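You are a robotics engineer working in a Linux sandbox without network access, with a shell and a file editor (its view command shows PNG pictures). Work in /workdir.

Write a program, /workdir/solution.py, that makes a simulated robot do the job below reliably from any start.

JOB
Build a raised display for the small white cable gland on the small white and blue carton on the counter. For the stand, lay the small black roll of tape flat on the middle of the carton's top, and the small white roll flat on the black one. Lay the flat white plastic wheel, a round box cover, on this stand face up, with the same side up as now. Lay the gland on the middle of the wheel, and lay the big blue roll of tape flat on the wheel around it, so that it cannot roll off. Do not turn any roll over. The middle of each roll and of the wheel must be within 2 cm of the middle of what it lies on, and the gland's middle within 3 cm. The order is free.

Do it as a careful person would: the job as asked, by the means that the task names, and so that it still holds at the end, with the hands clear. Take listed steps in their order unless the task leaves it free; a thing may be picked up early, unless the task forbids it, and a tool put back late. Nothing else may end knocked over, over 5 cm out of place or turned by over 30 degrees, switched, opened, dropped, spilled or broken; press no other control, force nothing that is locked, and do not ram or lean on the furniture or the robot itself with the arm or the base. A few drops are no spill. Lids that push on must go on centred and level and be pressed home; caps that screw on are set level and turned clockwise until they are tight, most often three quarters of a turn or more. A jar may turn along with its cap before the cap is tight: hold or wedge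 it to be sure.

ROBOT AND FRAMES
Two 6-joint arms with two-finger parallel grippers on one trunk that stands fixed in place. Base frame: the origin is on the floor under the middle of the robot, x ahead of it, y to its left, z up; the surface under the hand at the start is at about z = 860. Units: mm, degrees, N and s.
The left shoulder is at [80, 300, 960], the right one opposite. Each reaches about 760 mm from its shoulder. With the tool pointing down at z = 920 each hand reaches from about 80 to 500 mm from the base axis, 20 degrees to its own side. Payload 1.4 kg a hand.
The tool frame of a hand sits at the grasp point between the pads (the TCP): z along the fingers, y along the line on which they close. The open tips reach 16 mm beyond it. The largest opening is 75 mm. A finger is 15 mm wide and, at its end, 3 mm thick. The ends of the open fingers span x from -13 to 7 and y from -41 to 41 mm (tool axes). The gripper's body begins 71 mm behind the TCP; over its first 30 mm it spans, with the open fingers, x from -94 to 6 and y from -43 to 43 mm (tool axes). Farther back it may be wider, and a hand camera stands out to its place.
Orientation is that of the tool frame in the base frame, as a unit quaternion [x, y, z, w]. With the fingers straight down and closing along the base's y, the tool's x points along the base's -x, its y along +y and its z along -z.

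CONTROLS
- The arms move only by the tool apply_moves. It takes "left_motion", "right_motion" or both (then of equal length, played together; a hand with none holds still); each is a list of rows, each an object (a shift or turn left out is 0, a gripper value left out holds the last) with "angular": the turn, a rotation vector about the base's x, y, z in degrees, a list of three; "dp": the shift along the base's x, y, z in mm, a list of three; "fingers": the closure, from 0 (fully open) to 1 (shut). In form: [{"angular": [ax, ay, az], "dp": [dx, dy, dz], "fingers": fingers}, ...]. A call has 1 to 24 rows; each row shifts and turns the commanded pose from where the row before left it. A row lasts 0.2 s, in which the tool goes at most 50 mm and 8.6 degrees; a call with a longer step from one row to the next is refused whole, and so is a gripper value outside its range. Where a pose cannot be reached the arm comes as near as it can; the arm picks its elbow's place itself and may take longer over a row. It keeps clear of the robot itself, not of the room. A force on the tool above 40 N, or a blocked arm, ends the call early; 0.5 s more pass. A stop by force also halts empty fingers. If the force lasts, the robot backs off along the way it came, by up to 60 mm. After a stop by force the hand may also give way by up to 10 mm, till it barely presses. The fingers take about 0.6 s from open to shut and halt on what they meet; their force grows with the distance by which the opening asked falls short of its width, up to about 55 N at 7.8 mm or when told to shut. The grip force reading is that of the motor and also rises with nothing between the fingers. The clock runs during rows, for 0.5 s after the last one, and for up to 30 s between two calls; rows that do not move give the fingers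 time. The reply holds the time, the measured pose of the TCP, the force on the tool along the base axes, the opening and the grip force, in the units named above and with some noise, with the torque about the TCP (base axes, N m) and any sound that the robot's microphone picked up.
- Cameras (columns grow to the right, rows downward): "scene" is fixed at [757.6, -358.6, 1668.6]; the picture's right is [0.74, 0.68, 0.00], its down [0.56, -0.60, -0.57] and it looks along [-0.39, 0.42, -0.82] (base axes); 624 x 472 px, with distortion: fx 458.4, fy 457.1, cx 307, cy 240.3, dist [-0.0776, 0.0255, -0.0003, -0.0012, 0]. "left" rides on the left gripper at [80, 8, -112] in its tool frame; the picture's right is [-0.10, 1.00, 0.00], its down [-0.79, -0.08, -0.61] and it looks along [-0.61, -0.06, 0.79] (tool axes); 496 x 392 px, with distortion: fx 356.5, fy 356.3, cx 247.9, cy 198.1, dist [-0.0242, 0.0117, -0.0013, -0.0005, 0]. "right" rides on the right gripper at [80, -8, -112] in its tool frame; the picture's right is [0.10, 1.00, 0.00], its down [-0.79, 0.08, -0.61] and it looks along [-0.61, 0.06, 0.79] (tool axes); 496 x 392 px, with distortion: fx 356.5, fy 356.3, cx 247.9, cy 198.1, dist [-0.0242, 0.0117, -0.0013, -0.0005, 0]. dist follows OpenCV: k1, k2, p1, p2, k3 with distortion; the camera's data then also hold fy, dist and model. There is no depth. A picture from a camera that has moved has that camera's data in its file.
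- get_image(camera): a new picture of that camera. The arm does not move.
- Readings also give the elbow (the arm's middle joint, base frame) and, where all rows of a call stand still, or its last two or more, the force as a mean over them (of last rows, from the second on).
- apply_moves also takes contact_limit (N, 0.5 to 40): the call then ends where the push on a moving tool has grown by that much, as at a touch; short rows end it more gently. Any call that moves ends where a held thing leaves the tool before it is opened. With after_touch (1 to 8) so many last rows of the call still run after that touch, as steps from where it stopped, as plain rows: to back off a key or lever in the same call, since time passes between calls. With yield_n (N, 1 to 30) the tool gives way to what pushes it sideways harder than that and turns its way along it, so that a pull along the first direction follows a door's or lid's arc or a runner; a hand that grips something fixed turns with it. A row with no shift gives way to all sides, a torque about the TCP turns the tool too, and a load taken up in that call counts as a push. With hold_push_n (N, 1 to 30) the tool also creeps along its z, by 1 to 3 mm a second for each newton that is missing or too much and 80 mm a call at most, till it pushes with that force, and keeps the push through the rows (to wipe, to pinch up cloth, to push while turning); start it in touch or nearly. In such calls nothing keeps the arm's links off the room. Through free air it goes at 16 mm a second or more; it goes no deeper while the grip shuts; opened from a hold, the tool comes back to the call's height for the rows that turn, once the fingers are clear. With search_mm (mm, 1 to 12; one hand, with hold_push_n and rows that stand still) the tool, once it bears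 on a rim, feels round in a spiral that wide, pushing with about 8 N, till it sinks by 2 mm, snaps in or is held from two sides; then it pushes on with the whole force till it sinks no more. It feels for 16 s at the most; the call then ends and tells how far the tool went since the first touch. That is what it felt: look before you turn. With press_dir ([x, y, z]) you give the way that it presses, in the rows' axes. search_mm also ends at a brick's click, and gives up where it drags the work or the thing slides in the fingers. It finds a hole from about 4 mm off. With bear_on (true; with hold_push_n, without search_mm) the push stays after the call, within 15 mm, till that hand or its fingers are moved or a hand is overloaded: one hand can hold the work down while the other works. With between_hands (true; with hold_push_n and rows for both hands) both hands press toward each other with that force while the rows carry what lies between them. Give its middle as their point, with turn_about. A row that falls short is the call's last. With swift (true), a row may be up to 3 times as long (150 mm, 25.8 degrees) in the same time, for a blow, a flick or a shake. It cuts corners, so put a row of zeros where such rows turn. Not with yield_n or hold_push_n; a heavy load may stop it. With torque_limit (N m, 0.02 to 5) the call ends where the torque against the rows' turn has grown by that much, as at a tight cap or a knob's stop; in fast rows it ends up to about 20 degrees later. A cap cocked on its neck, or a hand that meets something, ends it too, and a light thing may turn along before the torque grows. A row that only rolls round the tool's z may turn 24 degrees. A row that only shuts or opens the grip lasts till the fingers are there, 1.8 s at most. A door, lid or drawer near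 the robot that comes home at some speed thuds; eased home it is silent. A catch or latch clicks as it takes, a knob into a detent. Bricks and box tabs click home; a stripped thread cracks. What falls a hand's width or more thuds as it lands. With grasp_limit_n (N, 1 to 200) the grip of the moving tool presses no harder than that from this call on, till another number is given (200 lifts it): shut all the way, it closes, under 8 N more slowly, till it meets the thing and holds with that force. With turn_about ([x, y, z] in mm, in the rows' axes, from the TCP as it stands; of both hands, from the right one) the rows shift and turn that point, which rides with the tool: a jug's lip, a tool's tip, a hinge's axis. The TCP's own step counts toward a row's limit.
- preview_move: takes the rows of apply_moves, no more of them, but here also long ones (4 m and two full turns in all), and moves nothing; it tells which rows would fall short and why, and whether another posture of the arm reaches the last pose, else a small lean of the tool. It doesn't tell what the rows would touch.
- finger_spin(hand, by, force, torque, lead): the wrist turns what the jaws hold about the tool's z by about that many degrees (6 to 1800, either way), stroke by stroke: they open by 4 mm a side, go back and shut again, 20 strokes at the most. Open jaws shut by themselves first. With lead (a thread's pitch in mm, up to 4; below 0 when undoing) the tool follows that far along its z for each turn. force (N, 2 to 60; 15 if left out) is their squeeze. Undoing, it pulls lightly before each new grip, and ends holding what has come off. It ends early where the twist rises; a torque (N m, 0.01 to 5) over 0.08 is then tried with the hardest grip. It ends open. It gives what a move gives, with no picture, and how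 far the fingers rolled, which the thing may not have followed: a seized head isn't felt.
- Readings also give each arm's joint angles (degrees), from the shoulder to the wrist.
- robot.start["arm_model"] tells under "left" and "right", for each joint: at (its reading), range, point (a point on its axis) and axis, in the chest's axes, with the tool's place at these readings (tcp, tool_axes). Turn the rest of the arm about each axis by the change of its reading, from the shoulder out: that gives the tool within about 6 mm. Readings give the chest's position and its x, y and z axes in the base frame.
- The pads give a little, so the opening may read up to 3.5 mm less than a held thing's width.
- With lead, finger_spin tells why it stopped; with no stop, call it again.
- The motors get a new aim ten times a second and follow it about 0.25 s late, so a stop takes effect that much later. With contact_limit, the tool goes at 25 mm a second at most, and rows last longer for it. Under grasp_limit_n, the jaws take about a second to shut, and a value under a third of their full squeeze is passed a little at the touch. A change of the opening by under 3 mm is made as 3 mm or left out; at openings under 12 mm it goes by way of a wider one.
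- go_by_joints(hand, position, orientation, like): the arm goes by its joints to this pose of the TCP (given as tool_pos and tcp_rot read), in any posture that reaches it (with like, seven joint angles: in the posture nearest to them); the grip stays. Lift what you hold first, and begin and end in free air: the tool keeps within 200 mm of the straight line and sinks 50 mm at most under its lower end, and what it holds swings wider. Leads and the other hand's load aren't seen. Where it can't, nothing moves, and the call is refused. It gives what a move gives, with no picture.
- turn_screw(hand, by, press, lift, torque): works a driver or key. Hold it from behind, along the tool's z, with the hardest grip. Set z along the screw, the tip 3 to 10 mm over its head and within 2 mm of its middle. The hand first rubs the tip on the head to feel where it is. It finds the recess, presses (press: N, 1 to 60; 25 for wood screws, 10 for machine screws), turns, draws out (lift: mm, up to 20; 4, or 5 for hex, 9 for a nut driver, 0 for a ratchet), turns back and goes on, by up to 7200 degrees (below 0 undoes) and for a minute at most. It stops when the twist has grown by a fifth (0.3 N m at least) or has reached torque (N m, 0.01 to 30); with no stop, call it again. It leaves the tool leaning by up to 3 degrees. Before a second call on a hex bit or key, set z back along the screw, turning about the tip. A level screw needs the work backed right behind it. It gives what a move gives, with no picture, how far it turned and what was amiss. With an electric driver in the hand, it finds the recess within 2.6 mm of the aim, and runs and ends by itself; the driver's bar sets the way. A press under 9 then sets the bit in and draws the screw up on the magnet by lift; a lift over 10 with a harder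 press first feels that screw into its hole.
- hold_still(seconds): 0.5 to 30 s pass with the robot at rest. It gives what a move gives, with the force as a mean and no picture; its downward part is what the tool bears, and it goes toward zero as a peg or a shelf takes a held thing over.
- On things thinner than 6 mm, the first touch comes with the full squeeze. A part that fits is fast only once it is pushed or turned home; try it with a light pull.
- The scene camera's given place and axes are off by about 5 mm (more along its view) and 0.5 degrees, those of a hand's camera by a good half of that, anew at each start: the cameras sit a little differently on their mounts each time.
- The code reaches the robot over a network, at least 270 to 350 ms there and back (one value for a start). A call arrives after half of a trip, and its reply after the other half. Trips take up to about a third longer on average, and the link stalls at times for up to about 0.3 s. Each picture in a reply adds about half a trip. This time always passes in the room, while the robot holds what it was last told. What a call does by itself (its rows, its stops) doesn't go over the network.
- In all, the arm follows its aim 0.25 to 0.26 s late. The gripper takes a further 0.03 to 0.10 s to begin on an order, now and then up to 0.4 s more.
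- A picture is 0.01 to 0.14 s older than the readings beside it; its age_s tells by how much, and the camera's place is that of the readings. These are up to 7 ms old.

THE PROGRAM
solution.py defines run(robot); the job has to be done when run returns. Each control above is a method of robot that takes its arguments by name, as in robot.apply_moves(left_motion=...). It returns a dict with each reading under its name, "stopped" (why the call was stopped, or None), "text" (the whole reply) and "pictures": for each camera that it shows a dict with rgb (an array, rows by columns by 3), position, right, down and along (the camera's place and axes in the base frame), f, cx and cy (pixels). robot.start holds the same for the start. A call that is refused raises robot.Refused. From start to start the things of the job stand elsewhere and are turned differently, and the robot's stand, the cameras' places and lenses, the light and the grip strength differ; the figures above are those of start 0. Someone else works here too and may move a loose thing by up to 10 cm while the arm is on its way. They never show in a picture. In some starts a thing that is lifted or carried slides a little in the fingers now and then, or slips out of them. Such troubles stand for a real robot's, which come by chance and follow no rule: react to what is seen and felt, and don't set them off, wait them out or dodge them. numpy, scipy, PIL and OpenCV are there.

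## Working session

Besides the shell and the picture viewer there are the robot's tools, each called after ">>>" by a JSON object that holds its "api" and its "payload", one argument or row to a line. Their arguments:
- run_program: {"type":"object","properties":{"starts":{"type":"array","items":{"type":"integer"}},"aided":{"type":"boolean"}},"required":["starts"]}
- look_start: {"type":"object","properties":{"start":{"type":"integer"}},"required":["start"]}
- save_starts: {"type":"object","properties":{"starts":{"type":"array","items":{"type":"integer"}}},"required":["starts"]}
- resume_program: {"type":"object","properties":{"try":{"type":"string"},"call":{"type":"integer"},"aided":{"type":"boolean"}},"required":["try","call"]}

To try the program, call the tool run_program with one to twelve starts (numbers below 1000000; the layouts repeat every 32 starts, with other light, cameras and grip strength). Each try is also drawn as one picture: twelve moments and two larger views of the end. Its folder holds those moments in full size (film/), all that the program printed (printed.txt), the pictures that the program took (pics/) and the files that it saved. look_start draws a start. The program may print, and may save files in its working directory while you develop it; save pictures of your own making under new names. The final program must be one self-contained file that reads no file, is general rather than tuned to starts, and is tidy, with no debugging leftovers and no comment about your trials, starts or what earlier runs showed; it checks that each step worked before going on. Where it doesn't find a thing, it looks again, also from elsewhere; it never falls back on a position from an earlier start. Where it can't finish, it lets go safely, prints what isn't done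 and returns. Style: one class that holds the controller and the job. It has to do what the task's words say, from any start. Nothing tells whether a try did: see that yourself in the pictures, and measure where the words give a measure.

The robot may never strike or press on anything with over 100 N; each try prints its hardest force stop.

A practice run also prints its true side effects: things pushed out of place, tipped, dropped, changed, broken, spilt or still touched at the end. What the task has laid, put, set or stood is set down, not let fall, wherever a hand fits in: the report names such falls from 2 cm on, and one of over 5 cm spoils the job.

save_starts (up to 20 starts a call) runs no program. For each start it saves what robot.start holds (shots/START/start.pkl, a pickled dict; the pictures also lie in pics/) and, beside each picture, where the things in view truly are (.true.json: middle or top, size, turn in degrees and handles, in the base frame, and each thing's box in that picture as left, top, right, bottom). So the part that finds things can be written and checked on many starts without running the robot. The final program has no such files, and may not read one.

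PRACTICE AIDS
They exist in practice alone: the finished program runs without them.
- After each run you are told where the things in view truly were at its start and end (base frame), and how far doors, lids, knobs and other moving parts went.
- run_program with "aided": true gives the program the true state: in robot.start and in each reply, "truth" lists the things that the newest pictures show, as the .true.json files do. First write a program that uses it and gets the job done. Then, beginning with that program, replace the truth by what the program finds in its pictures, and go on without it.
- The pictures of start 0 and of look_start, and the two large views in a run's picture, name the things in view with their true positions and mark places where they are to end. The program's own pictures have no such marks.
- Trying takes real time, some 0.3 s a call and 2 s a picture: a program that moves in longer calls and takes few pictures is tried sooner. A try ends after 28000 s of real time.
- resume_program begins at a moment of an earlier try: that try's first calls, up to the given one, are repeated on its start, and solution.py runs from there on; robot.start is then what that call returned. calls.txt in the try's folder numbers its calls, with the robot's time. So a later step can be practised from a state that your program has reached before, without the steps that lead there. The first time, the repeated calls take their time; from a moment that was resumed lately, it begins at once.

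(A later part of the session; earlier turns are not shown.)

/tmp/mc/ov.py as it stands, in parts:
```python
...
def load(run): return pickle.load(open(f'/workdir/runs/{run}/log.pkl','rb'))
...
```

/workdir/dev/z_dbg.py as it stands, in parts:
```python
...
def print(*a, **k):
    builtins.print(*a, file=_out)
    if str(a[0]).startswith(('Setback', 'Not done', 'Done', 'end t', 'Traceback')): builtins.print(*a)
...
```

>>> {"api": "run_program", "payload": {
  "starts": [33,34,35,36,37,39,40,41,44,58],
  "aided": true
}}

```text
start 33: the program ran to its end; ended at 613 s after 325 calls; force stops 0; side effects: none; picture: runs/021_start33/film.png
truly, at the start (base frame, mm): insulating tape middle [619.0, 119.0, 869.0], turned -112.0 degrees; network plug box middle [676.0, -4.0, 890.0], turned 166.0 degrees; insulating tape middle [514.0, 247.0, 869.0], turned -42.0 degrees; white junction box cover middle [520.0, -120.0, 863.0], turned -90.0 degrees; cable gland middle [668.0, 200.0, 870.0], turned -91.0 degrees; masking tape middle [680.0, -218.0, 872.0], turned 92.0 degrees; remote rewind button middle [599.0, -391.0, 882.0], slid to -0.0 (shut 0.0, open 1.0); remote play button middle [599.0, -404.0, 882.0], slid to -0.0 (shut 0.0, open 1.0); remote forward button middle [599.0, -417.0, 882.0], slid to -0.0 (shut 0.0, open 1.0); remote minus button middle [612.0, -392.0, 882.0], slid to -0.0 (shut 0.0, open 1.0); remote zero button middle [612.0, -404.0, 882.0], slid to -0.0 (shut 0.0, open 1.0); remote plus button middle [612.0, -417.0, 882.0], slid to -0.0 (shut 0.0, open 1.0); remote seven button middle [625.0, -392.0, 882.0], slid to -0.0 (shut 0.0, open 1.0); remote eight button middle [625.0, -405.0, 882.0], slid to -0.0 (shut 0.0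, open 1.0); remote nine button middle [625.0, -418.0, 882.0], slid to -0.0 (shut 0.0, open 1.0); gland nut middle [638.0, 201.0, 868.0], turned -91.0 degrees
truly, at the end (base frame, mm): network plug box middle [676.0, -4.0, 890.0], turned 166.0 degrees; white junction box cover middle [679.0, -7.0, 961.0], turned -64.0 degrees; cable gland middle [691.0, -13.0, 974.0], turned -117.0 degrees; masking tape middle [679.0, -6.0, 977.0], turned 123.0 degrees; remote forward button middle [599.0, -417.0, 882.0], slid to -0.0 (shut 0.0, open 1.0); remote play button middle [599.0, -404.0, 882.0], slid to -0.0 (shut 0.0, open 1.0); remote rewind button middle [599.0, -391.0, 882.0], slid to -0.0 (shut 0.0, open 1.0); remote plus button middle [612.0, -417.0, 882.0], slid to -0.0 (shut 0.0, open 1.0); remote zero button middle [612.0, -404.0, 882.0], slid to -0.0 (shut 0.0, open 1.0); remote minus button middle [612.0, -392.0, 882.0], slid to -0.0 (shut 0.0, open 1.0); remote nine button middle [625.0, -418.0, 882.0], slid to -0.0 (shut 0.0, open 1.0); remote eight button middle [625.0, -405.0, 882.0], slid to -0.0 (shut 0.0, open 1.0); remote seven button middle [625.0, -392.0, 882.0], slid to -0.0 (shut 0.0, open 1.0); remote six button middle [638.0, -418.0, 882.0], slid to -0.0 (shut 0.0, open 1.0); remote five button middle [638.0, -405.0, 882.0], slid to -0.0 (shut 0.0, open 1.0); remote four button middle [638.0, -392.0, 882.0], slid to -0.0 (shut 0.0, open 1.0)
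truly, parts that move: remote rewind button slides from 0 (shut) to 1 (open) mm: -0 at the start, -0 to -0 on the way, -0 at the end; remote play button slides from 0 (shut) to 1 (open) mm: -0 at the start, -0 to -0 on the way, -0 at the end; remote forward button slides from 0 (shut) to 1 (open) mm: -0 at the start, -0 to -0 on the way, -0 at the end; remote minus button slides from 0 (shut) to 1 (open) mm: -0 at the start, -0 to -0 on the way, -0 at the end; remote zero button slides from 0 (shut) to 1 (open) mm: -0 at the start, -0 to -0 on the way, -0 at the end; remote plus button slides from 0 (shut) to 1 (open) mm: -0 at the start, -0 to -0 on the way, -0 at the end; remote seven button slides from 0 (shut) to 1 (open) mm: -0 at the start, -0 to -0 on the way, -0 at the end; remote eight button slides from 0 (shut) to 1 (open) mm: -0 at the start, -0 to -0 on the way, -0 at the end
Setback: the black roll slipped out of the fingers.
Done. Off the middle: black roll 2 mm, white roll 2 mm, wheel 1 mm, blue roll 1 mm, gland 7 mm.
end t612 calls 325 cpu 43

start 34: the program ran to its end; ended at 495 s after 256 calls; force stops 0; side effects: none; picture: runs/021_start34/film.png
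truly, at the start (base frame, mm): insulating tape middle [474.0, 46.0, 869.0], turned -146.0 degrees; network plug box middle [581.0, 24.0, 890.0], turned -85.0 degrees; insulating tape middle [455.0, 187.0, 869.0], turned 12.0 degrees; white junction box cover middle [420.0, -120.0, 863.0], turned -90.0 degrees; cable gland middle [568.0, 200.0, 870.0], turned -91.0 degrees; masking tape middle [581.0, -168.0, 872.0], turned -153.0 degrees; remote rewind button middle [499.0, -391.0, 882.0], slid to -0.0 (shut 0.0, open 1.0); remote play button middle [499.0, -404.0, 882.0], slid to -0.0 (shut 0.0, open 1.0); remote minus button middle [512.0, -392.0, 882.0], slid to -0.0 (shut 0.0, open 1.0); remote zero button middle [512.0, -404.0, 882.0], slid to -0.0 (shut 0.0, open 1.0); remote seven button middle [525.0, -392.0, 882.0], slid to -0.0 (shut 0.0, open 1.0); remote four button middle [538.0, -392.0, 882.0], slid to -0.0 (shut 0.0, open 1.0); gland nut middle [538.0, 201.0, 868.0], turned -91.0 degrees; remote control middle [555.0, -406.0, 871.0], turned -92.0 degrees; left cupboard left door middle [372.0, 343.0, 448.0], turned to 0.0 degrees (shut 0.0, open 95.0)
truly, at the end (base frame, mm): insulating tape middle [584.0, 24.0, 929.0], turned -143.0 degrees; network plug box middle [581.0, 24.0, 890.0], turned -85.0 degrees; white junction box cover middle [585.0, 26.0, 961.0], turned -61.0 degrees; cable gland middle [594.0, 21.0, 974.0], turned -118.0 degrees; masking tape middle [584.0, 28.0, 977.0], turned -134.0 degrees; remote forward button middle [499.0, -417.0, 882.0], slid to -0.0 (shut 0.0, open 1.0); remote play button middle [499.0, -404.0, 882.0], slid to -0.0 (shut 0.0, open 1.0); remote rewind button middle [499.0, -391.0, 882.0], slid to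 -0.0 (shut 0.0, open 1.0); remote plus button middle [512.0, -417.0, 882.0], slid to -0.0 (shut 0.0, open 1.0); remote zero button middle [512.0, -404.0, 882.0], slid to -0.0 (shut 0.0, open 1.0); remote minus button middle [512.0, -392.0, 882.0], slid to -0.0 (shut 0.0, open 1.0); remote nine button middle [525.0, -418.0, 882.0], slid to -0.0 (shut 0.0, open 1.0); remote seven button middle [525.0, -392.0, 882.0], slid to -0.0 (shut 0.0, open 1.0); remote six button middle [538.0, -418.0, 882.0], slid to -0.0 (shut 0.0, open 1.0); remote four button middle [538.0, -392.0, 882.0], slid to -0.0 (shut 0.0, open 1.0); remote three button middle [551.0, -419.0, 882.0], slid to -0.0 (shut 0.0, open 1.0)
truly, parts that move: remote rewind button slides from 0 (shut) to 1 (open) mm: -0 at the start, -0 to -0 on the way, -0 at the end; remote play button slides from 0 (shut) to 1 (open) mm: -0 at the start, -0 to -0 on the way, -0 at the end; remote minus button slides from 0 (shut) to 1 (open) mm: -0 at the start, -0 to -0 on the way, -0 at the end; remote zero button slides from 0 (shut) to 1 (open) mm: -0 at the start, -0 to -0 on the way, -0 at the end; remote seven button slides from 0 (shut) to 1 (open) mm: -0 at the start, -0 to -0 on the way, -0 at the end; remote four button slides from 0 (shut) to 1 (open) mm: -0 at the start, -0 to -0 on the way, -0 at the end; left cupboard left door turns from 0 (shut) to 95 (open) degrees: 0 at the start, 0 to 0 on the way, 0 at the end; remote plus button slides from 0 (shut) to 1 (open) mm: -0 at the start, -0 to -0 on the way, -0 at the end
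Done. Off the middle: black roll 3 mm, white roll 1 mm, wheel 4 mm, blue roll 1 mm, gland 3 mm.
end t494 calls 256 cpu 33

start 35: the program ran to its end; ended at 487 s after 267 calls; force stops 0; side effects: none; picture: runs/021_start35/film.png
truly, at the start (base frame, mm): insulating tape middle [529.0, 107.0, 869.0], turned 126.0 degrees; network plug box middle [626.0, -6.0, 890.0], turned -167.0 degrees; insulating tape middle [441.0, 287.0, 869.0], turned 130.0 degrees; white junction box cover middle [420.0, -70.0, 863.0], turned -90.0 degrees; cable gland middle [568.0, 250.0, 870.0], turned -91.0 degrees; masking tape middle [665.0, -239.0, 872.0], turned 171.0 degrees; remote play button middle [499.0, -354.0, 882.0], slid to -0.0 (shut 0.0, open 1.0); remote forward button middle [499.0, -367.0, 882.0], slid to -0.0 (shut 0.0, open 1.0); remote zero button middle [512.0, -354.0, 882.0], slid to -0.0 (shut 0.0, open 1.0); remote plus button middle [512.0, -367.0, 882.0], slid to -0.0 (shut 0.0, open 1.0); remote seven button middle [525.0, -342.0, 882.0], slid to -0.0 (shut 0.0, open 1.0); remote eight button middle [525.0, -355.0, 882.0], slid to -0.0 (shut 0.0, open 1.0); remote nine button middle [525.0, -368.0, 882.0], slid to -0.0 (shut 0.0, open 1.0); remote four button middle [538.0, -342.0, 882.0], slid to -0.0 (shut 0.0, open 1.0); gland nut middle [538.0, 251.0, 868.0], turned -91.0 degrees; remote five button middle [538.0, -355.0, 882.0], slid to -0.0 (shut 0.0, open 1.0)
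truly, at the end (base frame, mm): network plug box middle [626.0, -5.0, 890.0], turned -167.0 degrees; white junction box cover middle [629.0, -7.0, 961.0], turned -61.0 degrees; cable gland middle [641.0, -6.0, 974.0], turned -118.0 degrees; masking tape middle [634.0, -2.0, 977.0], turned -156.0 degrees; remote forward button middle [499.0, -367.0, 882.0], slid to -0.0 (shut 0.0, open 1.0); remote play button middle [499.0, -354.0, 882.0], slid to -0.0 (shut 0.0, open 1.0); remote plus button middle [512.0, -367.0, 882.0], slid to -0.0 (shut 0.0, open 1.0); remote rewind button middle [499.0, -341.0, 882.0], slid to -0.0 (shut 0.0, open 1.0); remote zero button middle [512.0, -354.0, 882.0], slid to -0.0 (shut 0.0, open 1.0); remote nine button middle [525.0, -368.0, 882.0], slid to -0.0 (shut 0.0, open 1.0); remote minus button middle [512.0, -342.0, 882.0], slid to -0.0 (shut 0.0, open 1.0); remote eight button middle [525.0, -355.0, 882.0], slid to -0.0 (shut 0.0, open 1.0); remote six button middle [538.0, -368.0, 882.0], slid to -0.0 (shut 0.0, open 1.0); remote seven button middle [525.0, -342.0, 882.0], slid to -0.0 (shut 0.0, open 1.0); remote five button middle [538.0, -355.0, 882.0], slid to -0.0 (shut 0.0, open 1.0); remote three button middle [551.0, -369.0, 882.0], slid to -0.0 (shut 0.0, open 1.0)
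truly, parts that move: remote play button slides from 0 (shut) to 1 (open) mm: -0 at the start, -0 to -0 on the way, -0 at the end; remote forward button slides from 0 (shut) to 1 (open) mm: -0 at the start, -0 to -0 on the way, -0 at the end; remote zero button slides from 0 (shut) to 1 (open) mm: -0 at the start, -0 to -0 on the way, -0 at the end; remote plus button slides from 0 (shut) to 1 (open) mm: -0 at the start, -0 to -0 on the way, -0 at the end; remote seven button slides from 0 (shut) to 1 (open) mm: -0 at the start, -0 to -0 on the way, -0 at the end; remote eight button slides from 0 (shut) to 1 (open) mm: -0 at the start, -0 to -0 on the way, -0 at the end; remote nine button slides from 0 (shut) to 1 (open) mm: -0 at the start, -0 to -0 on the way, -0 at the end; remote four button slides from 0 (shut) to 1 (open) mm: -0 at the start, -0 to -0 on the way, -0 at the end
Done. Off the middle: black roll 3 mm, white roll 3 mm, wheel 15 mm, blue roll 7 mm, gland 7 mm.
end t487 calls 267 cpu 33

start 36: the program ran to its end; ended at 608 s after 314 calls; force stops 0; side effects: none; picture: runs/021_start36/film.png
truly, at the start (base frame, mm): insulating tape middle [538.0, 39.0, 869.0], turned 107.0 degrees; network plug box middle [658.0, 7.0, 890.0], turned 133.0 degrees; insulating tape middle [543.0, 160.0, 869.0], turned 78.0 degrees; white junction box cover middle [470.0, -70.0, 863.0], turned -90.0 degrees; cable gland middle [618.0, 250.0, 870.0], turned -91.0 degrees; masking tape middle [653.0, -215.0, 872.0], turned -98.0 degrees; remote rewind button middle [549.0, -341.0, 882.0], slid to -0.0 (shut 0.0, open 1.0); remote play button middle [549.0, -354.0, 882.0], slid to -0.0 (shut 0.0, open 1.0); remote forward button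 middle [549.0, -367.0, 882.0], slid to -0.0 (shut 0.0, open 1.0); remote minus button middle [562.0, -342.0, 882.0], slid to -0.0 (shut 0.0, open 1.0); remote zero button middle [562.0, -354.0, 882.0], slid to -0.0 (shut 0.0, open 1.0); remote plus button middle [562.0, -367.0, 882.0], slid to -0.0 (shut 0.0, open 1.0); remote seven button middle [575.0, -342.0, 882.0], slid to -0.0 (shut 0.0, open 1.0); remote eight button middle [575.0, -355.0, 882.0], slid to -0.0 (shut 0.0, open 1.0); remote nine button middle [575.0, -368.0, 882.0], slid to -0.0 (shut 0.0, open 1.0); remote four button middle [588.0, -342.0, 882.0], slid to -0.0 (shut 0.0, open 1.0)
truly, at the end (base frame, mm): network plug box middle [658.0, 7.0, 890.0], turned 133.0 degrees; white junction box cover middle [665.0, 4.0, 961.0], turned -79.0 degrees; cable gland middle [675.0, -3.0, 975.0], turned -117.0 degrees; masking tape middle [667.0, 4.0, 977.0], turned -77.0 degrees; remote forward button middle [549.0, -367.0, 882.0], slid to -0.0 (shut 0.0, open 1.0); remote play button middle [549.0, -354.0, 882.0], slid to -0.0 (shut 0.0, open 1.0); remote plus button middle [562.0, -367.0, 882.0], slid to -0.0 (shut 0.0, open 1.0); remote rewind button middle [549.0, -341.0, 882.0], slid to -0.0 (shut 0.0, open 1.0); remote zero button middle [562.0, -354.0, 882.0], slid to -0.0 (shut 0.0, open 1.0); remote nine button middle [575.0, -368.0, 882.0], slid to -0.0 (shut 0.0, open 1.0); remote minus button middle [562.0, -342.0, 882.0], slid to -0.0 (shut 0.0, open 1.0); remote eight button middle [575.0, -355.0, 882.0], slid to -0.0 (shut 0.0, open 1.0); remote six button middle [588.0, -368.0, 882.0], slid to -0.0 (shut 0.0, open 1.0); remote seven button middle [575.0, -342.0, 882.0], slid to -0.0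 (shut 0.0, open 1.0); remote five button middle [588.0, -355.0, 882.0], slid to -0.0 (shut 0.0, open 1.0); remote three button middle [601.0, -369.0, 882.0], slid to -0.0 (shut 0.0, open 1.0)
truly, parts that move: remote rewind button slides from 0 (shut) to 1 (open) mm: -0 at the start, -0 to -0 on the way, -0 at the end; remote play button slides from 0 (shut) to 1 (open) mm: -0 at the start, -0 to -0 on the way, -0 at the end; remote forward button slides from 0 (shut) to 1 (open) mm: -0 at the start, -0 to -0 on the way, -0 at the end; remote minus button slides from 0 (shut) to 1 (open) mm: -0 at the start, -0 to -0 on the way, -0 at the end; remote zero button slides from 0 (shut) to 1 (open) mm: -0 at the start, -0 to -0 on the way, -0 at the end; remote plus button slides from 0 (shut) to 1 (open) mm: -0 at the start, -0 to -0 on the way, -0 at the end; remote seven button slides from 0 (shut) to 1 (open) mm: -0 at the start, -0 to -0 on the way, -0 at the end; remote eight button slides from 0 (shut) to 1 (open) mm: -0 at the start, -0 to -0 on the way, -0 at the end
Setback: the blue roll wasn't where it had been seen.
Done. Off the middle: black roll 2 mm, white roll 1 mm, wheel 1 mm, blue roll 6 mm, gland 10 mm.
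end t607 calls 314 cpu 46

start 37: the program ran to its end; ended at 575 s after 314 calls; force stops 0; side effects: none; picture: runs/021_start37/film.png
truly, at the start (base frame, mm): insulating tape middle [568.0, 118.0, 869.0], turned -32.0 degrees; network plug box middle [689.0, 45.0, 890.0], turned -29.0 degrees; insulating tape middle [454.0, 205.0, 869.0], turned 36.0 degrees; white junction box cover middle [470.0, -120.0, 863.0], turned -90.0 degrees; cable gland middle [618.0, 200.0, 870.0], turned -91.0 degrees; masking tape middle [620.0, -229.0, 872.0], turned 83.0 degrees; gland nut middle [588.0, 201.0, 868.0], turned -91.0 degrees; remote control middle [605.0, -406.0, 871.0], turned -92.0 degrees; remote all views button middle [630.0, -407.0, 882.0], slid to -0.0 (shut 0.0, open 2.0); left cupboard left door middle [422.0, 342.0, 448.0], turned to 0.0 degrees (shut 0.0, open 95.0)
truly, at the end (base frame, mm): insulating tape middle [691.0, 43.0, 929.0], turned -42.0 degrees; network plug box middle [689.0, 45.0, 890.0], turned -29.0 degrees; white junction box cover middle [691.0, 44.0, 961.0], turned -62.0 degrees; cable gland middle [700.0, 41.0, 974.0], turned -113.0 degrees; masking tape middle [691.0, 44.0, 977.0], turned 123.0 degrees; first camera lead middle [-110.0, -564.0, 948.0]; remote control middle [605.0, -406.0, 871.0], turned -92.0 degrees; first dome camera eyeball middle [-68.0, -702.0, 994.0], turned to 40.0 degrees (shut 0.0, open 75.0); first dome camera hood middle [-68.0, -702.0, 994.0], turned -90.0 degrees; first dome camera middle [-68.0, -702.0, 953.0], turned -90.0 degrees; remote all views button middle [630.0, -407.0, 882.0], slid to -0.0 (shut 0.0, open 2.0); first camera lead splitter middle [-178.0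, -511.0, 950.0], turned -75.0 degrees
truly, parts that move: remote all views button slides from 0 (shut) to 2 (open) mm: -0 at the start, -0 to -0 on the way, -0 at the end; left cupboard left door turns from 0 (shut) to 95 (open) degrees: 0 at the start, 0 to 0 on the way, 0 at the end; first dome camera eyeball turns from 0 (shut) to 75 (open) degrees: 40 at the start, 40 to 40 on the way, 40 at the end; remote view button slides from 0 (shut) to 2 (open) mm: -0 at the start, -0 to -0 on the way, -0 at the end; remote power button slides from 0 (shut) to 2 (open) mm: -0 at the start, -0 to -0 on the way, -0 at the end; remote four button slides from 0 (shut) to 1 (open) mm: -0 at the start, -0 to -0 on the way, -0 at the end; remote one button slides from 0 (shut) to 1 (open) mm: -0 at the start, -0 to -0 on the way, -0 at the end; remote two button slides from 0 (shut) to 1 (open) mm: -0 at the start, -0 to -0 on the way, -0 at the end
Done. Off the middle: black roll 9 mm, white roll 6 mm, wheel 1 mm, blue roll 1 mm, gland 4 mm.
end t574 calls 314 cpu 37

start 39: the program ran to its end; ended at 556 s after 296 calls; force stops 0; side effects: none; picture: runs/021_start39/film.png
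truly, at the start (base frame, mm): insulating tape middle [541.0, 101.0, 869.0], turned 124.0 degrees; network plug box middle [693.0, 77.0, 890.0], turned 34.0 degrees; insulating tape middle [526.0, 225.0, 869.0], turned -67.0 degrees; white junction box cover middle [470.0, -70.0, 863.0], turned -90.0 degrees; cable gland middle [618.0, 250.0, 870.0], turned -91.0 degrees; masking tape middle [659.0, -182.0, 872.0], turned 5.0 degrees; remote rewind button middle [549.0, -341.0, 882.0], slid to -0.0 (shut 0.0, open 1.0); remote play button middle [549.0, -354.0, 882.0], slid to -0.0 (shut 0.0, open 1.0); remote forward button middle [549.0, -367.0, 882.0], slid to -0.0 (shut 0.0, open 1.0); remote minus button middle [562.0, -342.0, 882.0], slid to -0.0 (shut 0.0, open 1.0); remote zero button middle [562.0, -354.0, 882.0], slid to -0.0 (shut 0.0, open 1.0); remote plus button middle [562.0, -367.0, 882.0], slid to -0.0 (shut 0.0, open 1.0); remote seven button middle [575.0, -342.0, 882.0], slid to -0.0 (shut 0.0, open 1.0); remote eight button middle [575.0, -355.0, 882.0], slid to -0.0 (shut 0.0, open 1.0); remote nine button middle [575.0, -368.0, 882.0], slid to -0.0 (shut 0.0, open 1.0); gland nut middle [588.0, 251.0, 868.0], turned -91.0 degrees
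truly, at the end (base frame, mm): network plug box middle [693.0, 77.0, 890.0], turned 34.0 degrees; white junction box cover middle [695.0, 76.0, 961.0], turned -76.0 degrees; cable gland middle [706.0, 72.0, 975.0], turned -109.0 degrees; masking tape middle [694.0, 77.0, 977.0], turned 23.0 degrees; remote forward button middle [549.0, -367.0, 882.0], slid to -0.0 (shut 0.0, open 1.0); remote play button middle [549.0, -354.0, 882.0], slid to -0.0 (shut 0.0, open 1.0); remote plus button middle [562.0, -367.0, 882.0], slid to -0.0 (shut 0.0, open 1.0); remote rewind button middle [549.0, -341.0, 882.0], slid to -0.0 (shut 0.0, open 1.0); remote zero button middle [562.0, -354.0, 882.0], slid to -0.0 (shut 0.0, open 1.0); remote nine button middle [575.0, -368.0, 882.0], slid to -0.0 (shut 0.0, open 1.0); remote minus button middle [562.0, -342.0, 882.0], slid to -0.0 (shut 0.0, open 1.0); remote eight button middle [575.0, -355.0, 882.0], slid to -0.0 (shut 0.0, open 1.0); remote six button middle [588.0, -368.0, 882.0], slid to -0.0 (shut 0.0, open 1.0); remote seven button middle [575.0, -342.0, 882.0], slid to -0.0 (shut 0.0, open 1.0); remote five button middle [588.0, -355.0, 882.0], slid to -0.0 (shut 0.0, open 1.0); remote four button middle [588.0, -342.0, 882.0], slid to -0.0 (shut 0.0, open 1.0)
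truly, parts that move: remote rewind button slides from 0 (shut) to 1 (open) mm: -0 at the start, -0 to -0 on the way, -0 at the end; remote play button slides from 0 (shut) to 1 (open) mm: -0 at the start, -0 to -0 on the way, -0 at the end; remote forward button slides from 0 (shut) to 1 (open) mm: -0 at the start, -0 to -0 on the way, -0 at the end; remote minus button slides from 0 (shut) to 1 (open) mm: -0 at the start, -0 to -0 on the way, -0 at the end; remote zero button slides from 0 (shut) to 1 (open) mm: -0 at the start, -0 to -0 on the way, -0 at the end; remote plus button slides from 0 (shut) to 1 (open) mm: -0 at the start, -0 to -0 on the way, -0 at the end; remote seven button slides from 0 (shut) to 1 (open) mm: -0 at the start, -0 to -0 on the way, -0 at the end; remote eight button slides from 0 (shut) to 1 (open) mm: -0 at the start, -0 to -0 on the way, -0 at the end
Done. Off the middle: black roll 4 mm, white roll 6 mm, wheel 4 mm, blue roll 1 mm, gland 4 mm.
end t555 calls 296 cpu 38

start 40: the program ran to its end; ended at 470 s after 261 calls; force stops 0; side effects: none; picture: runs/021_start40/film.png
truly, at the start (base frame, mm): insulating tape middle [453.0, -33.0, 869.0], turned -171.0 degrees; network plug box middle [642.0, -59.0, 890.0], turned -139.0 degrees; insulating tape middle [449.0, 78.0, 869.0], turned -77.0 degrees; white junction box cover middle [420.0, -270.0, 863.0], turned -90.0 degrees; cable gland middle [568.0, 50.0, 870.0], turned -91.0 degrees; masking tape middle [582.0, -277.0, 872.0], turned 5.0 degrees; gland nut middle [538.0, 51.0, 868.0], turned -91.0 degrees; remote control middle [555.0, -556.0, 871.0], turned -92.0 degrees; remote all views button middle [580.0, -557.0, 882.0], slid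 to -0.0 (shut 0.0, open 2.0); left cupboard right door middle [372.0, -264.0, 448.0], turned to 0.0 degrees (shut 0.0, open 95.0)
truly, at the end (base frame, mm): insulating tape middle [643.0, -60.0, 929.0], turned 176.0 degrees; network plug box middle [642.0, -59.0, 890.0], turned -139.0 degrees; insulating tape middle [646.0, -58.0, 948.0], turned -110.0 degrees; white junction box cover middle [645.0, -59.0, 961.0], turned -112.0 degrees; cable gland middle [654.0, -54.0, 974.0], turned -67.0 degrees; masking tape middle [643.0, -58.0, 977.0], turned 33.0 degrees; remote rewind button middle [499.0, -541.0, 882.0], slid to -0.0 (shut 0.0, open 1.0); remote play button middle [499.0, -554.0, 882.0], slid to -0.0 (shut 0.0, open 1.0); remote forward button middle [499.0, -567.0, 882.0], slid to -0.0 (shut 0.0, open 1.0); remote minus button middle [512.0, -542.0, 882.0], slid to -0.0 (shut 0.0, open 1.0); remote zero button middle [512.0, -554.0, 882.0], slid to -0.0 (shut 0.0, open 1.0); remote plus button middle [512.0, -567.0, 882.0], slid to -0.0 (shut 0.0, open 1.0); remote seven button middle [525.0, -542.0, 882.0], slid to -0.0 (shut 0.0, open 1.0); remote eight button middle [525.0, -555.0, 882.0], slid to -0.0 (shut 0.0, open 1.0); remote nine button middle [525.0, -568.0, 882.0], slid to -0.0 (shut 0.0, open 1.0); remote four button middle [538.0, -542.0, 882.0], slid to -0.0 (shut 0.0, open 1.0)
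truly, parts that move: remote all views button slides from 0 (shut) to 2 (open) mm: -0 at the start, -0 to -0 on the way, -0 at the end; left cupboard right door turns from 0 (shut) to 95 (open) degrees: 0 at the start, 0 to 0 on the way, 0 at the end; remote power button slides from 0 (shut) to 2 (open) mm: -0 at the start, -0 to -0 on the way, -0 at the end; remote view button slides from 0 (shut) to 2 (open) mm: -0 at the start, -0 to -0 on the way, -0 at the end; remote one button slides from 0 (shut) to 1 (open) mm: -0 at the start, -0 to -0 on the way, -0 at the end; large turret camera eyeball turns from 0 (shut) to 70 (open) degrees: 62 at the start, 62 to 62 on the way, 62 at the end; remote rewind button slides from 0 (shut) to 1 (open) mm: -0 at the start, -0 to -0 on the way, -0 at the end; remote play button slides from 0 (shut) to 1 (open) mm: -0 at the start, -0 to -0 on the way, -0 at the end
Done. Off the middle: black roll 2 mm, white roll 4 mm, wheel 1 mm, blue roll 2 mm, gland 3 mm.
end t470 calls 261 cpu 28

start 41: the program ran to its end; ended at 478 s after 257 calls; force stops 0; side effects: none; picture: runs/021_start41/film.png
truly, at the start (base frame, mm): insulating tape middle [436.0, 62.0, 869.0], turned -13.0 degrees; network plug box middle [577.0, 35.0, 890.0], turned -133.0 degrees; insulating tape middle [512.0, 231.0, 869.0], turned 171.0 degrees; white junction box cover middle [470.0, -120.0, 863.0], turned -90.0 degrees; cable gland middle [618.0, 200.0, 870.0], turned -91.0 degrees; masking tape middle [733.0, -221.0, 872.0], turned -22.0 degrees; remote rewind button middle [549.0, -391.0, 882.0], slid to -0.0 (shut 0.0, open 1.0); remote play button middle [549.0, -404.0, 882.0], slid to -0.0 (shut 0.0, open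 1.0); remote minus button middle [562.0, -392.0, 882.0], slid to -0.0 (shut 0.0, open 1.0); remote forward button middle [549.0, -417.0, 882.0], slid to -0.0 (shut 0.0, open 1.0); remote zero button middle [562.0, -404.0, 882.0], slid to -0.0 (shut 0.0, open 1.0); remote seven button middle [575.0, -392.0, 882.0], slid to -0.0 (shut 0.0, open 1.0); remote plus button middle [562.0, -417.0, 882.0], slid to -0.0 (shut 0.0, open 1.0); remote eight button middle [575.0, -405.0, 882.0], slid to -0.0 (shut 0.0, open 1.0); remote four button middle [588.0, -392.0, 882.0], slid to -0.0 (shut 0.0, open 1.0); remote nine button middle [575.0, -418.0, 882.0], slid to -0.0 (shut 0.0, open 1.0)
truly, at the end (base frame, mm): network plug box middle [577.0, 35.0, 890.0], turned -133.0 degrees; white junction box cover middle [581.0, 37.0, 961.0], turned -57.0 degrees; cable gland middle [593.0, 34.0, 974.0], turned -116.0 degrees; masking tape middle [584.0, 39.0, 977.0], turned 6.0 degrees; remote forward button middle [549.0, -417.0, 882.0], slid to -0.0 (shut 0.0, open 1.0); remote play button middle [549.0, -404.0, 882.0], slid to -0.0 (shut 0.0, open 1.0); remote rewind button middle [549.0, -391.0, 882.0], slid to -0.0 (shut 0.0, open 1.0); remote plus button middle [562.0, -417.0, 882.0], slid to -0.0 (shut 0.0, open 1.0); remote zero button middle [562.0, -404.0, 882.0], slid to -0.0 (shut 0.0, open 1.0); remote minus button middle [562.0, -392.0, 882.0], slid to -0.0 (shut 0.0, open 1.0); remote nine button middle [575.0, -418.0, 882.0], slid to -0.0 (shut 0.0, open 1.0); remote eight button middle [575.0, -405.0, 882.0], slid to -0.0 (shut 0.0, open 1.0); remote seven button middle [575.0, -392.0, 882.0], slid to -0.0 (shut 0.0, open 1.0); remote six button middle [588.0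, -418.0, 882.0], slid to -0.0 (shut 0.0, open 1.0); remote five button middle [588.0, -405.0, 882.0], slid to -0.0 (shut 0.0, open 1.0); remote four button middle [588.0, -392.0, 882.0], slid to -0.0 (shut 0.0, open 1.0)
truly, parts that move: remote rewind button slides from 0 (shut) to 1 (open) mm: -0 at the start, -0 to -0 on the way, -0 at the end; remote play button slides from 0 (shut) to 1 (open) mm: -0 at the start, -0 to -0 on the way, -0 at the end; remote minus button slides from 0 (shut) to 1 (open) mm: -0 at the start, -0 to -0 on the way, -0 at the end; remote forward button slides from 0 (shut) to 1 (open) mm: -0 at the start, -0 to -0 on the way, -0 at the end; remote zero button slides from 0 (shut) to 1 (open) mm: -0 at the start, -0 to -0 on the way, -0 at the end; remote seven button slides from 0 (shut) to 1 (open) mm: -0 at the start, -0 to -0 on the way, -0 at the end; remote plus button slides from 0 (shut) to 1 (open) mm: -0 at the start, -0 to -0 on the way, -0 at the end; remote eight button slides from 0 (shut) to 1 (open) mm: -0 at the start, -0 to -0 on the way, -0 at the end
Setback: the black roll wasn't where it had been seen.
Done. Off the middle: black roll 5 mm, white roll 3 mm, wheel 6 mm, blue roll 3 mm, gland 5 mm.
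end t477 calls 257 cpu 27

start 44: the program ran to its end; ended at 599 s after 310 calls; force stops 0; side effects: none; picture: runs/021_start44/film.png
truly, at the start (base frame, mm): insulating tape middle [536.0, 76.0, 869.0], turned 102.0 degrees; network plug box middle [668.0, 39.0, 890.0], turned -155.0 degrees; insulating tape middle [542.0, 180.0, 869.0], turned -9.0 degrees; white junction box cover middle [520.0, -120.0, 863.0], turned -90.0 degrees; cable gland middle [668.0, 200.0, 870.0], turned -91.0 degrees; masking tape middle [705.0, -265.0, 872.0], turned -47.0 degrees; gland nut middle [638.0, 201.0, 868.0], turned -91.0 degrees; remote control middle [655.0, -406.0, 871.0], turned -92.0 degrees; remote all views button middle [680.0, -407.0, 882.0], slid to -0.0 (shut 0.0, open 2.0); remote power button middle [710.0, -397.0, 882.0], slid to -0.0 (shut 0.0, open 2.0); remote view button middle [710.0, -419.0, 882.0], slid to -0.0 (shut 0.0, open 2.0); left cupboard left door middle [472.0, 342.0, 448.0], turned to 0.0 degrees (shut 0.0, open 95.0)
truly, at the end (base frame, mm): insulating tape middle [673.0, 40.0, 929.0], turned 104.0 degrees; network plug box middle [668.0, 39.0, 890.0], turned -155.0 degrees; white junction box cover middle [667.0, 37.0, 961.0], turned -62.0 degrees; cable gland middle [675.0, 35.0, 975.0], turned -113.0 degrees; masking tape middle [668.0, 39.0, 977.0], turned -7.0 degrees; first camera lead middle [-60.0, -564.0, 948.0]; first dome camera eyeball middle [-18.0, -702.0, 994.0], turned to 40.0 degrees (shut 0.0, open 75.0); first dome camera hood middle [-18.0, -702.0, 994.0], turned -90.0 degrees; first dome camera middle [-18.0, -702.0, 953.0], turned -90.0 degrees; first dome camera lens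 barrel middle [-35.0, -705.0, 1015.0], turned to -0.0 degrees (shut -175.0, open 175.0); remote forward button middle [599.0, -417.0, 882.0], slid to -0.0 (shut 0.0, open 1.0); remote play button middle [599.0, -404.0, 882.0], slid to -0.0 (shut 0.0, open 1.0); remote plus button middle [612.0, -417.0, 882.0], slid to -0.0 (shut 0.0, open 1.0); remote nine button middle [625.0, -418.0, 882.0], slid to -0.0 (shut 0.0, open 1.0); first camera lead splitter middle [-128.0, -511.0, 950.0], turned -75.0 degrees; remote six button middle [638.0, -418.0, 882.0], slid to -0.0 (shut 0.0, open 1.0)
truly, parts that move: remote all views button slides from 0 (shut) to 2 (open) mm: -0 at the start, -0 to -0 on the way, -0 at the end; remote power button slides from 0 (shut) to 2 (open) mm: -0 at the start, -0 to -0 on the way, -0 at the end; remote view button slides from 0 (shut) to 2 (open) mm: -0 at the start, -0 to -0 on the way, -0 at the end; left cupboard left door turns from 0 (shut) to 95 (open) degrees: 0 at the start, 0 to 0 on the way, 0 at the end; first dome camera eyeball turns from 0 (shut) to 75 (open) degrees: 40 at the start, 40 to 40 on the way, 40 at the end; first dome camera lens barrel turns from -175 (shut) to 175 (open) degrees: -0 at the start, -0 to -0 on the way, -0 at the end; remote seven button slides from 0 (shut) to 1 (open) mm: -0 at the start, -0 to -0 on the way, -0 at the end; remote five button slides from 0 (shut) to 1 (open) mm: -0 at the start, -0 to -0 on the way, -0 at the end
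Setback: the blue roll slipped out of the fingers.
Done. Off the middle: black roll 7 mm, white roll 6 mm, wheel 3 mm, blue roll 2 mm, gland 2 mm.
end t599 calls 310 cpu 40

start 58: the program ran to its end; ended at 599 s after 319 calls; force stops 0; side effects: none; picture: runs/021_start58/film.png
truly, at the start (base frame, mm): insulating tape middle [525.0, 59.0, 869.0], turned 165.0 degrees; network plug box middle [719.0, 44.0, 890.0], turned 96.0 degrees; insulating tape middle [623.0, 142.0, 869.0], turned 88.0 degrees; white junction box cover middle [520.0, -120.0, 863.0], turned -90.0 degrees; cable gland middle [668.0, 200.0, 870.0], turned -91.0 degrees; masking tape middle [687.0, -190.0, 872.0], turned -19.0 degrees; remote rewind button middle [599.0, -391.0, 882.0], slid to -0.0 (shut 0.0, open 1.0); remote play button middle [599.0, -404.0, 882.0], slid to -0.0 (shut 0.0, open 1.0); remote forward button middle [599.0, -417.0, 882.0], slid to -0.0 (shut 0.0, open 1.0); remote minus button middle [612.0, -392.0, 882.0], slid to -0.0 (shut 0.0, open 1.0); remote zero button middle [612.0, -404.0, 882.0], slid to -0.0 (shut 0.0, open 1.0); remote plus button middle [612.0, -417.0, 882.0], slid to -0.0 (shut 0.0, open 1.0); remote seven button middle [625.0, -392.0, 882.0], slid to -0.0 (shut 0.0, open 1.0); remote eight button middle [625.0, -405.0, 882.0], slid to -0.0 (shut 0.0, open 1.0); remote nine button middle [625.0, -418.0, 882.0], slid to -0.0 (shut 0.0, open 1.0); remote four button middle [638.0, -392.0, 882.0], slid to -0.0 (shut 0.0, open 1.0)
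truly, at the end (base frame, mm): insulating tape middle [721.0, 44.0, 929.0], turned 172.0 degrees; network plug box middle [719.0, 44.0, 890.0], turned 96.0 degrees; white junction box cover middle [721.0, 43.0, 961.0], turned -64.0 degrees; cable gland middle [734.0, 38.0, 975.0], turned -111.0 degrees; masking tape middle [721.0, 43.0, 977.0], turned -1.0 degrees; remote forward button middle [599.0, -417.0, 882.0], slid to -0.0 (shut 0.0, open 1.0); remote play button middle [599.0, -404.0, 882.0], slid to -0.0 (shut 0.0, open 1.0); remote rewind button middle [599.0, -391.0, 882.0], slid to -0.0 (shut 0.0, open 1.0); remote plus button middle [612.0, -417.0, 882.0], slid to -0.0 (shut 0.0, open 1.0); remote zero button middle [612.0, -404.0, 882.0], slid to -0.0 (shut 0.0, open 1.0); remote minus button middle [612.0, -392.0, 882.0], slid to -0.0 (shut 0.0, open 1.0); remote nine button middle [625.0, -418.0, 882.0], slid to -0.0 (shut 0.0, open 1.0); remote eight button middle [625.0, -405.0, 882.0], slid to -0.0 (shut 0.0, open 1.0); remote seven button middle [625.0, -392.0, 882.0], slid to -0.0 (shut 0.0, open 1.0); remote six button middle [638.0, -418.0, 882.0], slid to -0.0 (shut 0.0, open 1.0); remote five button middle [638.0, -405.0, 882.0], slid to -0.0 (shut 0.0, open 1.0)
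truly, parts that move: remote rewind button slides from 0 (shut) to 1 (open) mm: -0 at the start, -0 to -0 on the way, -0 at the end; remote play button slides from 0 (shut) to 1 (open) mm: -0 at the start, -0 to -0 on the way, -0 at the end; remote forward button slides from 0 (shut) to 1 (open) mm: -0 at the start, -0 to -0 on the way, -0 at the end; remote minus button slides from 0 (shut) to 1 (open) mm: -0 at the start, -0 to -0 on the way, -0 at the end; remote zero button slides from 0 (shut) to 1 (open) mm: -0 at the start, -0 to -0 on the way, -0 at the end; remote plus button slides from 0 (shut) to 1 (open) mm: -0 at the start, -0 to -0 on the way, -0 at the end; remote seven button slides from 0 (shut) to 1 (open) mm: -0 at the start, -0 to -0 on the way, -0 at the end; remote eight button slides from 0 (shut) to 1 (open) mm: -0 at the start, -0 to -0 on the way, -0 at the end
Done. Off the middle: black roll 2 mm, white roll 5 mm, wheel 4 mm, blue roll 1 mm, gland 6 mm.
end t598 calls 319 cpu 54
```

```bash
cd /workdir; python dev/nudges.py '021*'; awk '/PICK.*wheel/{c=1} /PICK.*blue/{c=0} c' runs/021_start35/detail.txt | cut -c1-150
```

```text
021_start33 #8-10 black roll z869 [-7 -2  0]
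021_start35 #42-43 white roll z948 [3 1 0]; #42-43 wheel z961 [4 2 0]
021_start36 #54-55 wheel z961 [ 3 -2  0]
021_start44 #45-47 blue roll z872 [-4 -1  0]
PICK c132 t239 wheel right at [353.9 -73.9 863.5] h0 p28
     settle z933 [-2.  -0.7  0.1] n0 [-2.  -0.7  0.1  0.7  0.3  0.1] lead[ 2.   0.6 -0.1]
  #29 c135 r bk+.75/.6(-8,2,1) ca+.76/.9(-8,1,-0) wt+.71/1.0(-8,2,1) wh+.87/.8(-9,-0,0) gl+.45/.6(-18,9,-0) 0.5s
     settle z888 [0.8 1.7 1.2] n0 [ 0.8  1.7  1.2  0.2 -0.   0.2] lead[ 1.2 -1.  -1.4]
  #30 c137 r bk+.81/.6(-8,2,0) ca+.70/.9(-8,1,-0) wt+.77/1.0(-8,2,1) wh+.82/.8(-9,-0,0) 0.4s
     settle z873 [ 1.6 -1.4  2.1] n6 [ 1.1  1.3  1.   0.1 -0.2  0.2] lead[-0.4  1.6  3.7]
     gap 6.6 grip [ 0.   0.  56.4]
     settle z992 [ 0.1  1.1 -4. ] n1 [ 0.6 -0.4 -2.2  0.1  0.4 -0.1] lead[-0.2 -0.6  5.1]
  #31 c149 s ed-.73/.8 bu+.83/1.0(-7,2,1) bk+.68/.2(-8,2,0) ca+.80/.6(-8,1,-0) wh+.73/.9(-6,3,0) gl-.52/1.0 1.5s
  #32 c150 r bk+.60/.4(-8,2,0) ca+.80/.7(-8,1,-0) wt+.86/1.0(-8,2,1) wh+.80/.5(-5,5,-1) 1.6s
     load 6.6 [-2.3  2.1 -0.3 -1.8  0.1 -1.7] sd [0.9 0.5 1.4 0.2 2.8 0.3]
     settle z974 [-2.1 -0.7  2.9] n5 [ 0.3  0.1 -0.6  0.2  0.  -0.3] lead[0.4 1.3 4.9]
  #33 c157 s ed-.71/.8 bu+.83/1.0(-7,2,1) ca+.77/.5(-8,1,-0) wh+.78/.9(-6,3,-2) gl-.51/1.0 1.5s
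  #34 c158 r bk+.65/.4(-8,2,0) ca+.77/.7(-8,1,-0) wt+.89/.6(-9,1,1) wh+.80/.5(-6,3,-2) 1.6s
     load 6.6 [-1.6  2.1 -1.6 -1.9  0.  -1.9] sd [0.9 0.5 1.3 0.2 3.5 0.3]
     settle z974 [-0.4 -1.1 -0.8] n0 [-0.4 -1.1 -0.8 -0.1 -0.1  0. ] lead[0.8 2.4 5.8]
     touch n4 [-0.6 -0.3  0.4 -0.6  0.6  0.1] lead[1.5 3.4 5.4]
RELEASE c163 wheel at [618.1  -4.6 960.8] h28 p-0
  #35 c168 r bk+.63/.4(-8,2,0) ca+.83/.7(-8,2,-0) wh+.88/.6(-8,2,1) 1.6s
  #36 c171 s ed-.82/1.0 bu+.84/1.0(-6,2,1) ca+.82/.6(-8,2,-0) wh+.82/1.0(-8,2,1) gl-.52/1.0 1.5s
   obst [([804, 159], [100, 154, 70]), ([546, -357], [26, 76, 26])]
  #37 c173 l ca+.84/.4(-8,2,-0) wh+.86/.3(-8,3,1) gl+.84/1.0(-10,3,0) 0.4s
```

```bash
cd /workdir; awk '/PICK.*blue/{c=1} c' runs/021_start35/detail.txt | cut -c1-150; python - <<'E'
import pickle
L=pickle.load(open('/workdir/runs/021_start35/log.pkl','rb'))
for i in range(28,len(L)):
    print(i,L[i][0][0],[(t['name'][:3],[int(c) for c in t['centre']]) for t in L[i][3] or [] if t['name'] in('insulating tape','white junction box cover','masking tape') and t['centre'][2]>900])
E
```

```text
PICK c174 t328 blue roll right at [ 658.8 -236.3  872.6] h6 p37
     settle z916 [ 0.6 -0.8  9.2] n1 [-0.6 -1.1  0.3 -0.1 -0.2  0.2] lead[ 0.2  1.8 -7.2]
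  #38 c178 r bu+.92/.8(-6,3,1) 0.2s
     settle z904 [ 2.  -1.2  1.5] n6 [-0.5 -0.3 -1.7 -0.1  0.2 -0.1] lead[2.5 3.  5.3]
     settle z881 [ 2.9  0.7 13.9] n2 [ 1.1  0.1 -1.2 -0.1  0.   0.1] lead[-1.6  2.1 -3.1]
     gap 19.6 grip [  7.2 -45.2   2.2]
     settle z1015 [-2.  -1.7 -4.1] n3 [ 0.4  0.   7.8  0.3 -0.6  0. ] lead[2.7 3.3 6.2]
  #39 c195 s ed-.71/.7 bu+.86/.6(-8,1,2) ca+.82/.6(-8,2,-0) wh+.81/.7(-8,3,1) 0.3s
  #40 c196 r bu+.94/.6(-8,2,1) wh+.93/.5(-8,3,1) 0.3s
     load 19.6 [-1.7  0.5  2.3  0.1 -0.3 -0.1] sd [0.6 0.4 0.9 1.8 0.3 1.4]
     settle z996 [ 1.   0.2 -9.6] n6 [-0.2  0.4 -1.7  0.2  0.  -0.1] lead[ 2.6  3.3 22.8]
  #41 c204 s ed-.72/.7 bu+.84/.5(-9,2,1) ca+.83/.6(-8,2,-0) wh+.82/.5(-3,10,1) 0.3s
  #42 c205 r bu+.92/.6(-9,3,2) wh+.74/.4(-4,7,1) 0.3s
     load 19.6 [-2.3  0.3  1.5  0.2 -1.  -0.2] sd [0.6 0.4 0.9 1.9 0.2 1.5]
     settle z995 [-0.6 -0.1 13.8] n2 [ 0.3 -0.7  1.3 -0.1 -0.1 -0.1] lead[2.9 4.3 5.7]
     touch n9 [ 5.5  1.8  1.9  1.  -1.9 -0.1] lead[-2.5  2.3 -4.3]
RELEASE c217 blue roll at [625.   -0.6 979.4] h36 p36
  #43 c221 r bu+.87/.5(-8,1,1) 0.1s
  #44 c224 s ed-.83/1.0 bu+.85/1.0(-8,1,1) ca+.82/.7(-8,2,-0) wh+.54/.6(-8,5,1) gl+.51/1.0(-18,3,-0) 0.3s
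   obst [([804, 160], [100, 155, 70]), ([546, -357], [26, 76, 26])]
PICK c224 t409 gland left at [550.2 252.9 869.7] h0 p42
     settle z915 [ 2.2 -0.6  5.9] n1 [ 0.   0.1  0.5  0.2 -0.2  0.1] lead[-1.7  0.4 -5. ]
  #45 c228 l gl+.83/1.0(-11,3,0) 0.2s
     settle z897 [-0.3  0.3  0.3] n0 [-0.3  0.3  0.3  0.  -0.  -0.1] lead[-1.5  0.  -5.4]
     settle z880 [ 0.   1.1 -0.6] n0 [ 0.   1.1 -0.6  0.   0.3  0.1] lead[-1.6 -1.1 -4.8]
     gap 15.4 grip [2.  0.  9.8]
     settle z1031 [0.5 2.9 4.7] n3 [-0.5  0.3 12.8 -0.5 -1.  -0.3] lead[-0.3 -3.5 -5.9]
  #46 c237 s ed-.76/1.0 bu+.79/.7(-8,2,1) ca+.83/.7(-8,2,-0) wh+.57/.5(-8,4,1) gl+.61/.7(-8,2,1) 0.4s
  #47 c238 l bu+.91/.7(-8,2,1) gl+.79/.8(-8,2,0) 0.3s
     load 15.4 [-0.9  0.1  1.1 -0.  -0.4 -0. ] sd [0.7 0.4 1.  1.6 0.4 1.6]
     settle z1018 [  0.3  -1.  -12.1] n6 [ -0.8   0.6 -11.2   0.6   1.1   0.1] lead[ 0.5 -1.5  5.7]
  #48 c246 s ed-.78/1.0 bu+.80/.7(-8,2,1) ca+.84/.7(-8,2,-0) wh+.58/.5(-8,4,1) gl+.60/.7(-7,2,1) 0.4s
  #49 c247 l bu+.95/.9(-8,2,1) wh+.75/.3(-8,4,1) gl+.69/.8(-8,2,1) 0.5s
     load 15.4 [-0.8  0.1  1.3  0.1 -0.3  0.1] sd [0.7 0.4 1.  1.7 0.4 1.8]
     settle z1018 [ 1.   0.1 -3.4] n4 [ 0.1 -0.1 12.4 -0.5 -0.8 -0.1] lead[-0.6 -0.3 -2.1]
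     settle z1004 [ -1.5   1.8 -13.2] n4 [-0.4 -0.2  1.4  0.  -0.1 -0.1] lead[ 1.3 -2.2 -5. ]
     touch n3 [ 1.2 -0.3 -3.5  0.6  0.8  0.1] lead[-0.7 -1.2  5.9]
RELEASE c260 gland at [627.1  -0.  977.3] h-28 p38
  #50 c264 l bu+.85/.9(-8,2,1) gl+.76/.5(-9,3,1) 0.4s
  #51 c267 s ed-.82/1.0 bu+.86/1.0(-8,2,1) ca+.83/.7(-8,2,-0) wh+.85/.3(1,13,1) gl+.50/.9(-14,6,1) 0.3s
   obst [([804, 160], [100, 155, 70]), ([546, -357], [26, 76, 26])]
Done. Off the middle: black roll 3 mm, white roll 3 mm, wheel 15 mm, blue roll 7 mm, gland 7 mm.
end t487 calls 267 cpu 33
28 s [('ins', [629, -5, 929]), ('ins', [628, -7, 948])]
29 r [('ins', [629, -5, 929]), ('ins', [628, -7, 948])]
30 r [('ins', [629, -5, 929]), ('ins', [628, -7, 948])]
31 s [('ins', [629, -5, 929]), ('ins', [628, -7, 948]), ('whi', [623, -4, 989])]
32 r [('ins', [629, -5, 929]), ('ins', [628, -7, 948]), ('whi', [623, -5, 989])]
33 s [('ins', [629, -5, 929]), ('ins', [628, -7, 948]), ('whi', [625, -10, 974])]
34 r [('ins', [629, -5, 929]), ('ins', [628, -7, 948]), ('whi', [625, -10, 974])]
35 r [('ins', [629, -5, 929]), ('ins', [628, -7, 948]), ('whi', [625, -9, 961])]
36 s [('ins', [629, -5, 929]), ('ins', [628, -7, 948]), ('whi', [625, -9, 961])]
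37 l [('ins', [629, -5, 929]), ('ins', [628, -7, 948]), ('whi', [625, -9, 961])]
38 r [('ins', [629, -5, 929]), ('ins', [628, -7, 948]), ('whi', [625, -9, 961])]
39 s [('ins', [629, -5, 929]), ('ins', [628, -7, 948]), ('whi', [625, -9, 961]), ('mas', [629, -5, 1015])]
40 r [('ins', [629, -5, 929]), ('ins', [628, -7, 948]), ('whi', [625, -9, 961]), ('mas', [629, -5, 1015])]
41 s [('ins', [629, -5, 929]), ('ins', [628, -7, 948]), ('whi', [625, -9, 961]), ('mas', [627, -6, 986])]
42 r [('ins', [629, -5, 929]), ('ins', [628, -7, 948]), ('whi', [625, -9, 961]), ('mas', [627, -6, 986])]
43 r [('ins', [629, -5, 929]), ('ins', [631, -6, 948]), ('whi', [629, -7, 961]), ('mas', [634, -2, 977])]
44 s [('ins', [629, -5, 929]), ('ins', [631, -6, 948]), ('whi', [629, -7, 961]), ('mas', [634, -2, 977])]
45 l [('whi', [629, -7, 961]), ('mas', [634, -2, 977])]
46 s [('whi', [629, -7, 961]), ('mas', [634, -2, 977])]
47 l [('whi', [629, -7, 961]), ('mas', [634, -2, 977])]
48 s [('whi', [629, -7, 961]), ('mas', [634, -2, 977])]
49 l [('whi', [629, -7, 961]), ('mas', [634, -2, 977])]
50 l [('whi', [629, -7, 961]), ('mas', [634, -2, 977])]
51 s [('whi', [629, -7, 961]), ('mas', [634, -2, 977])]
```

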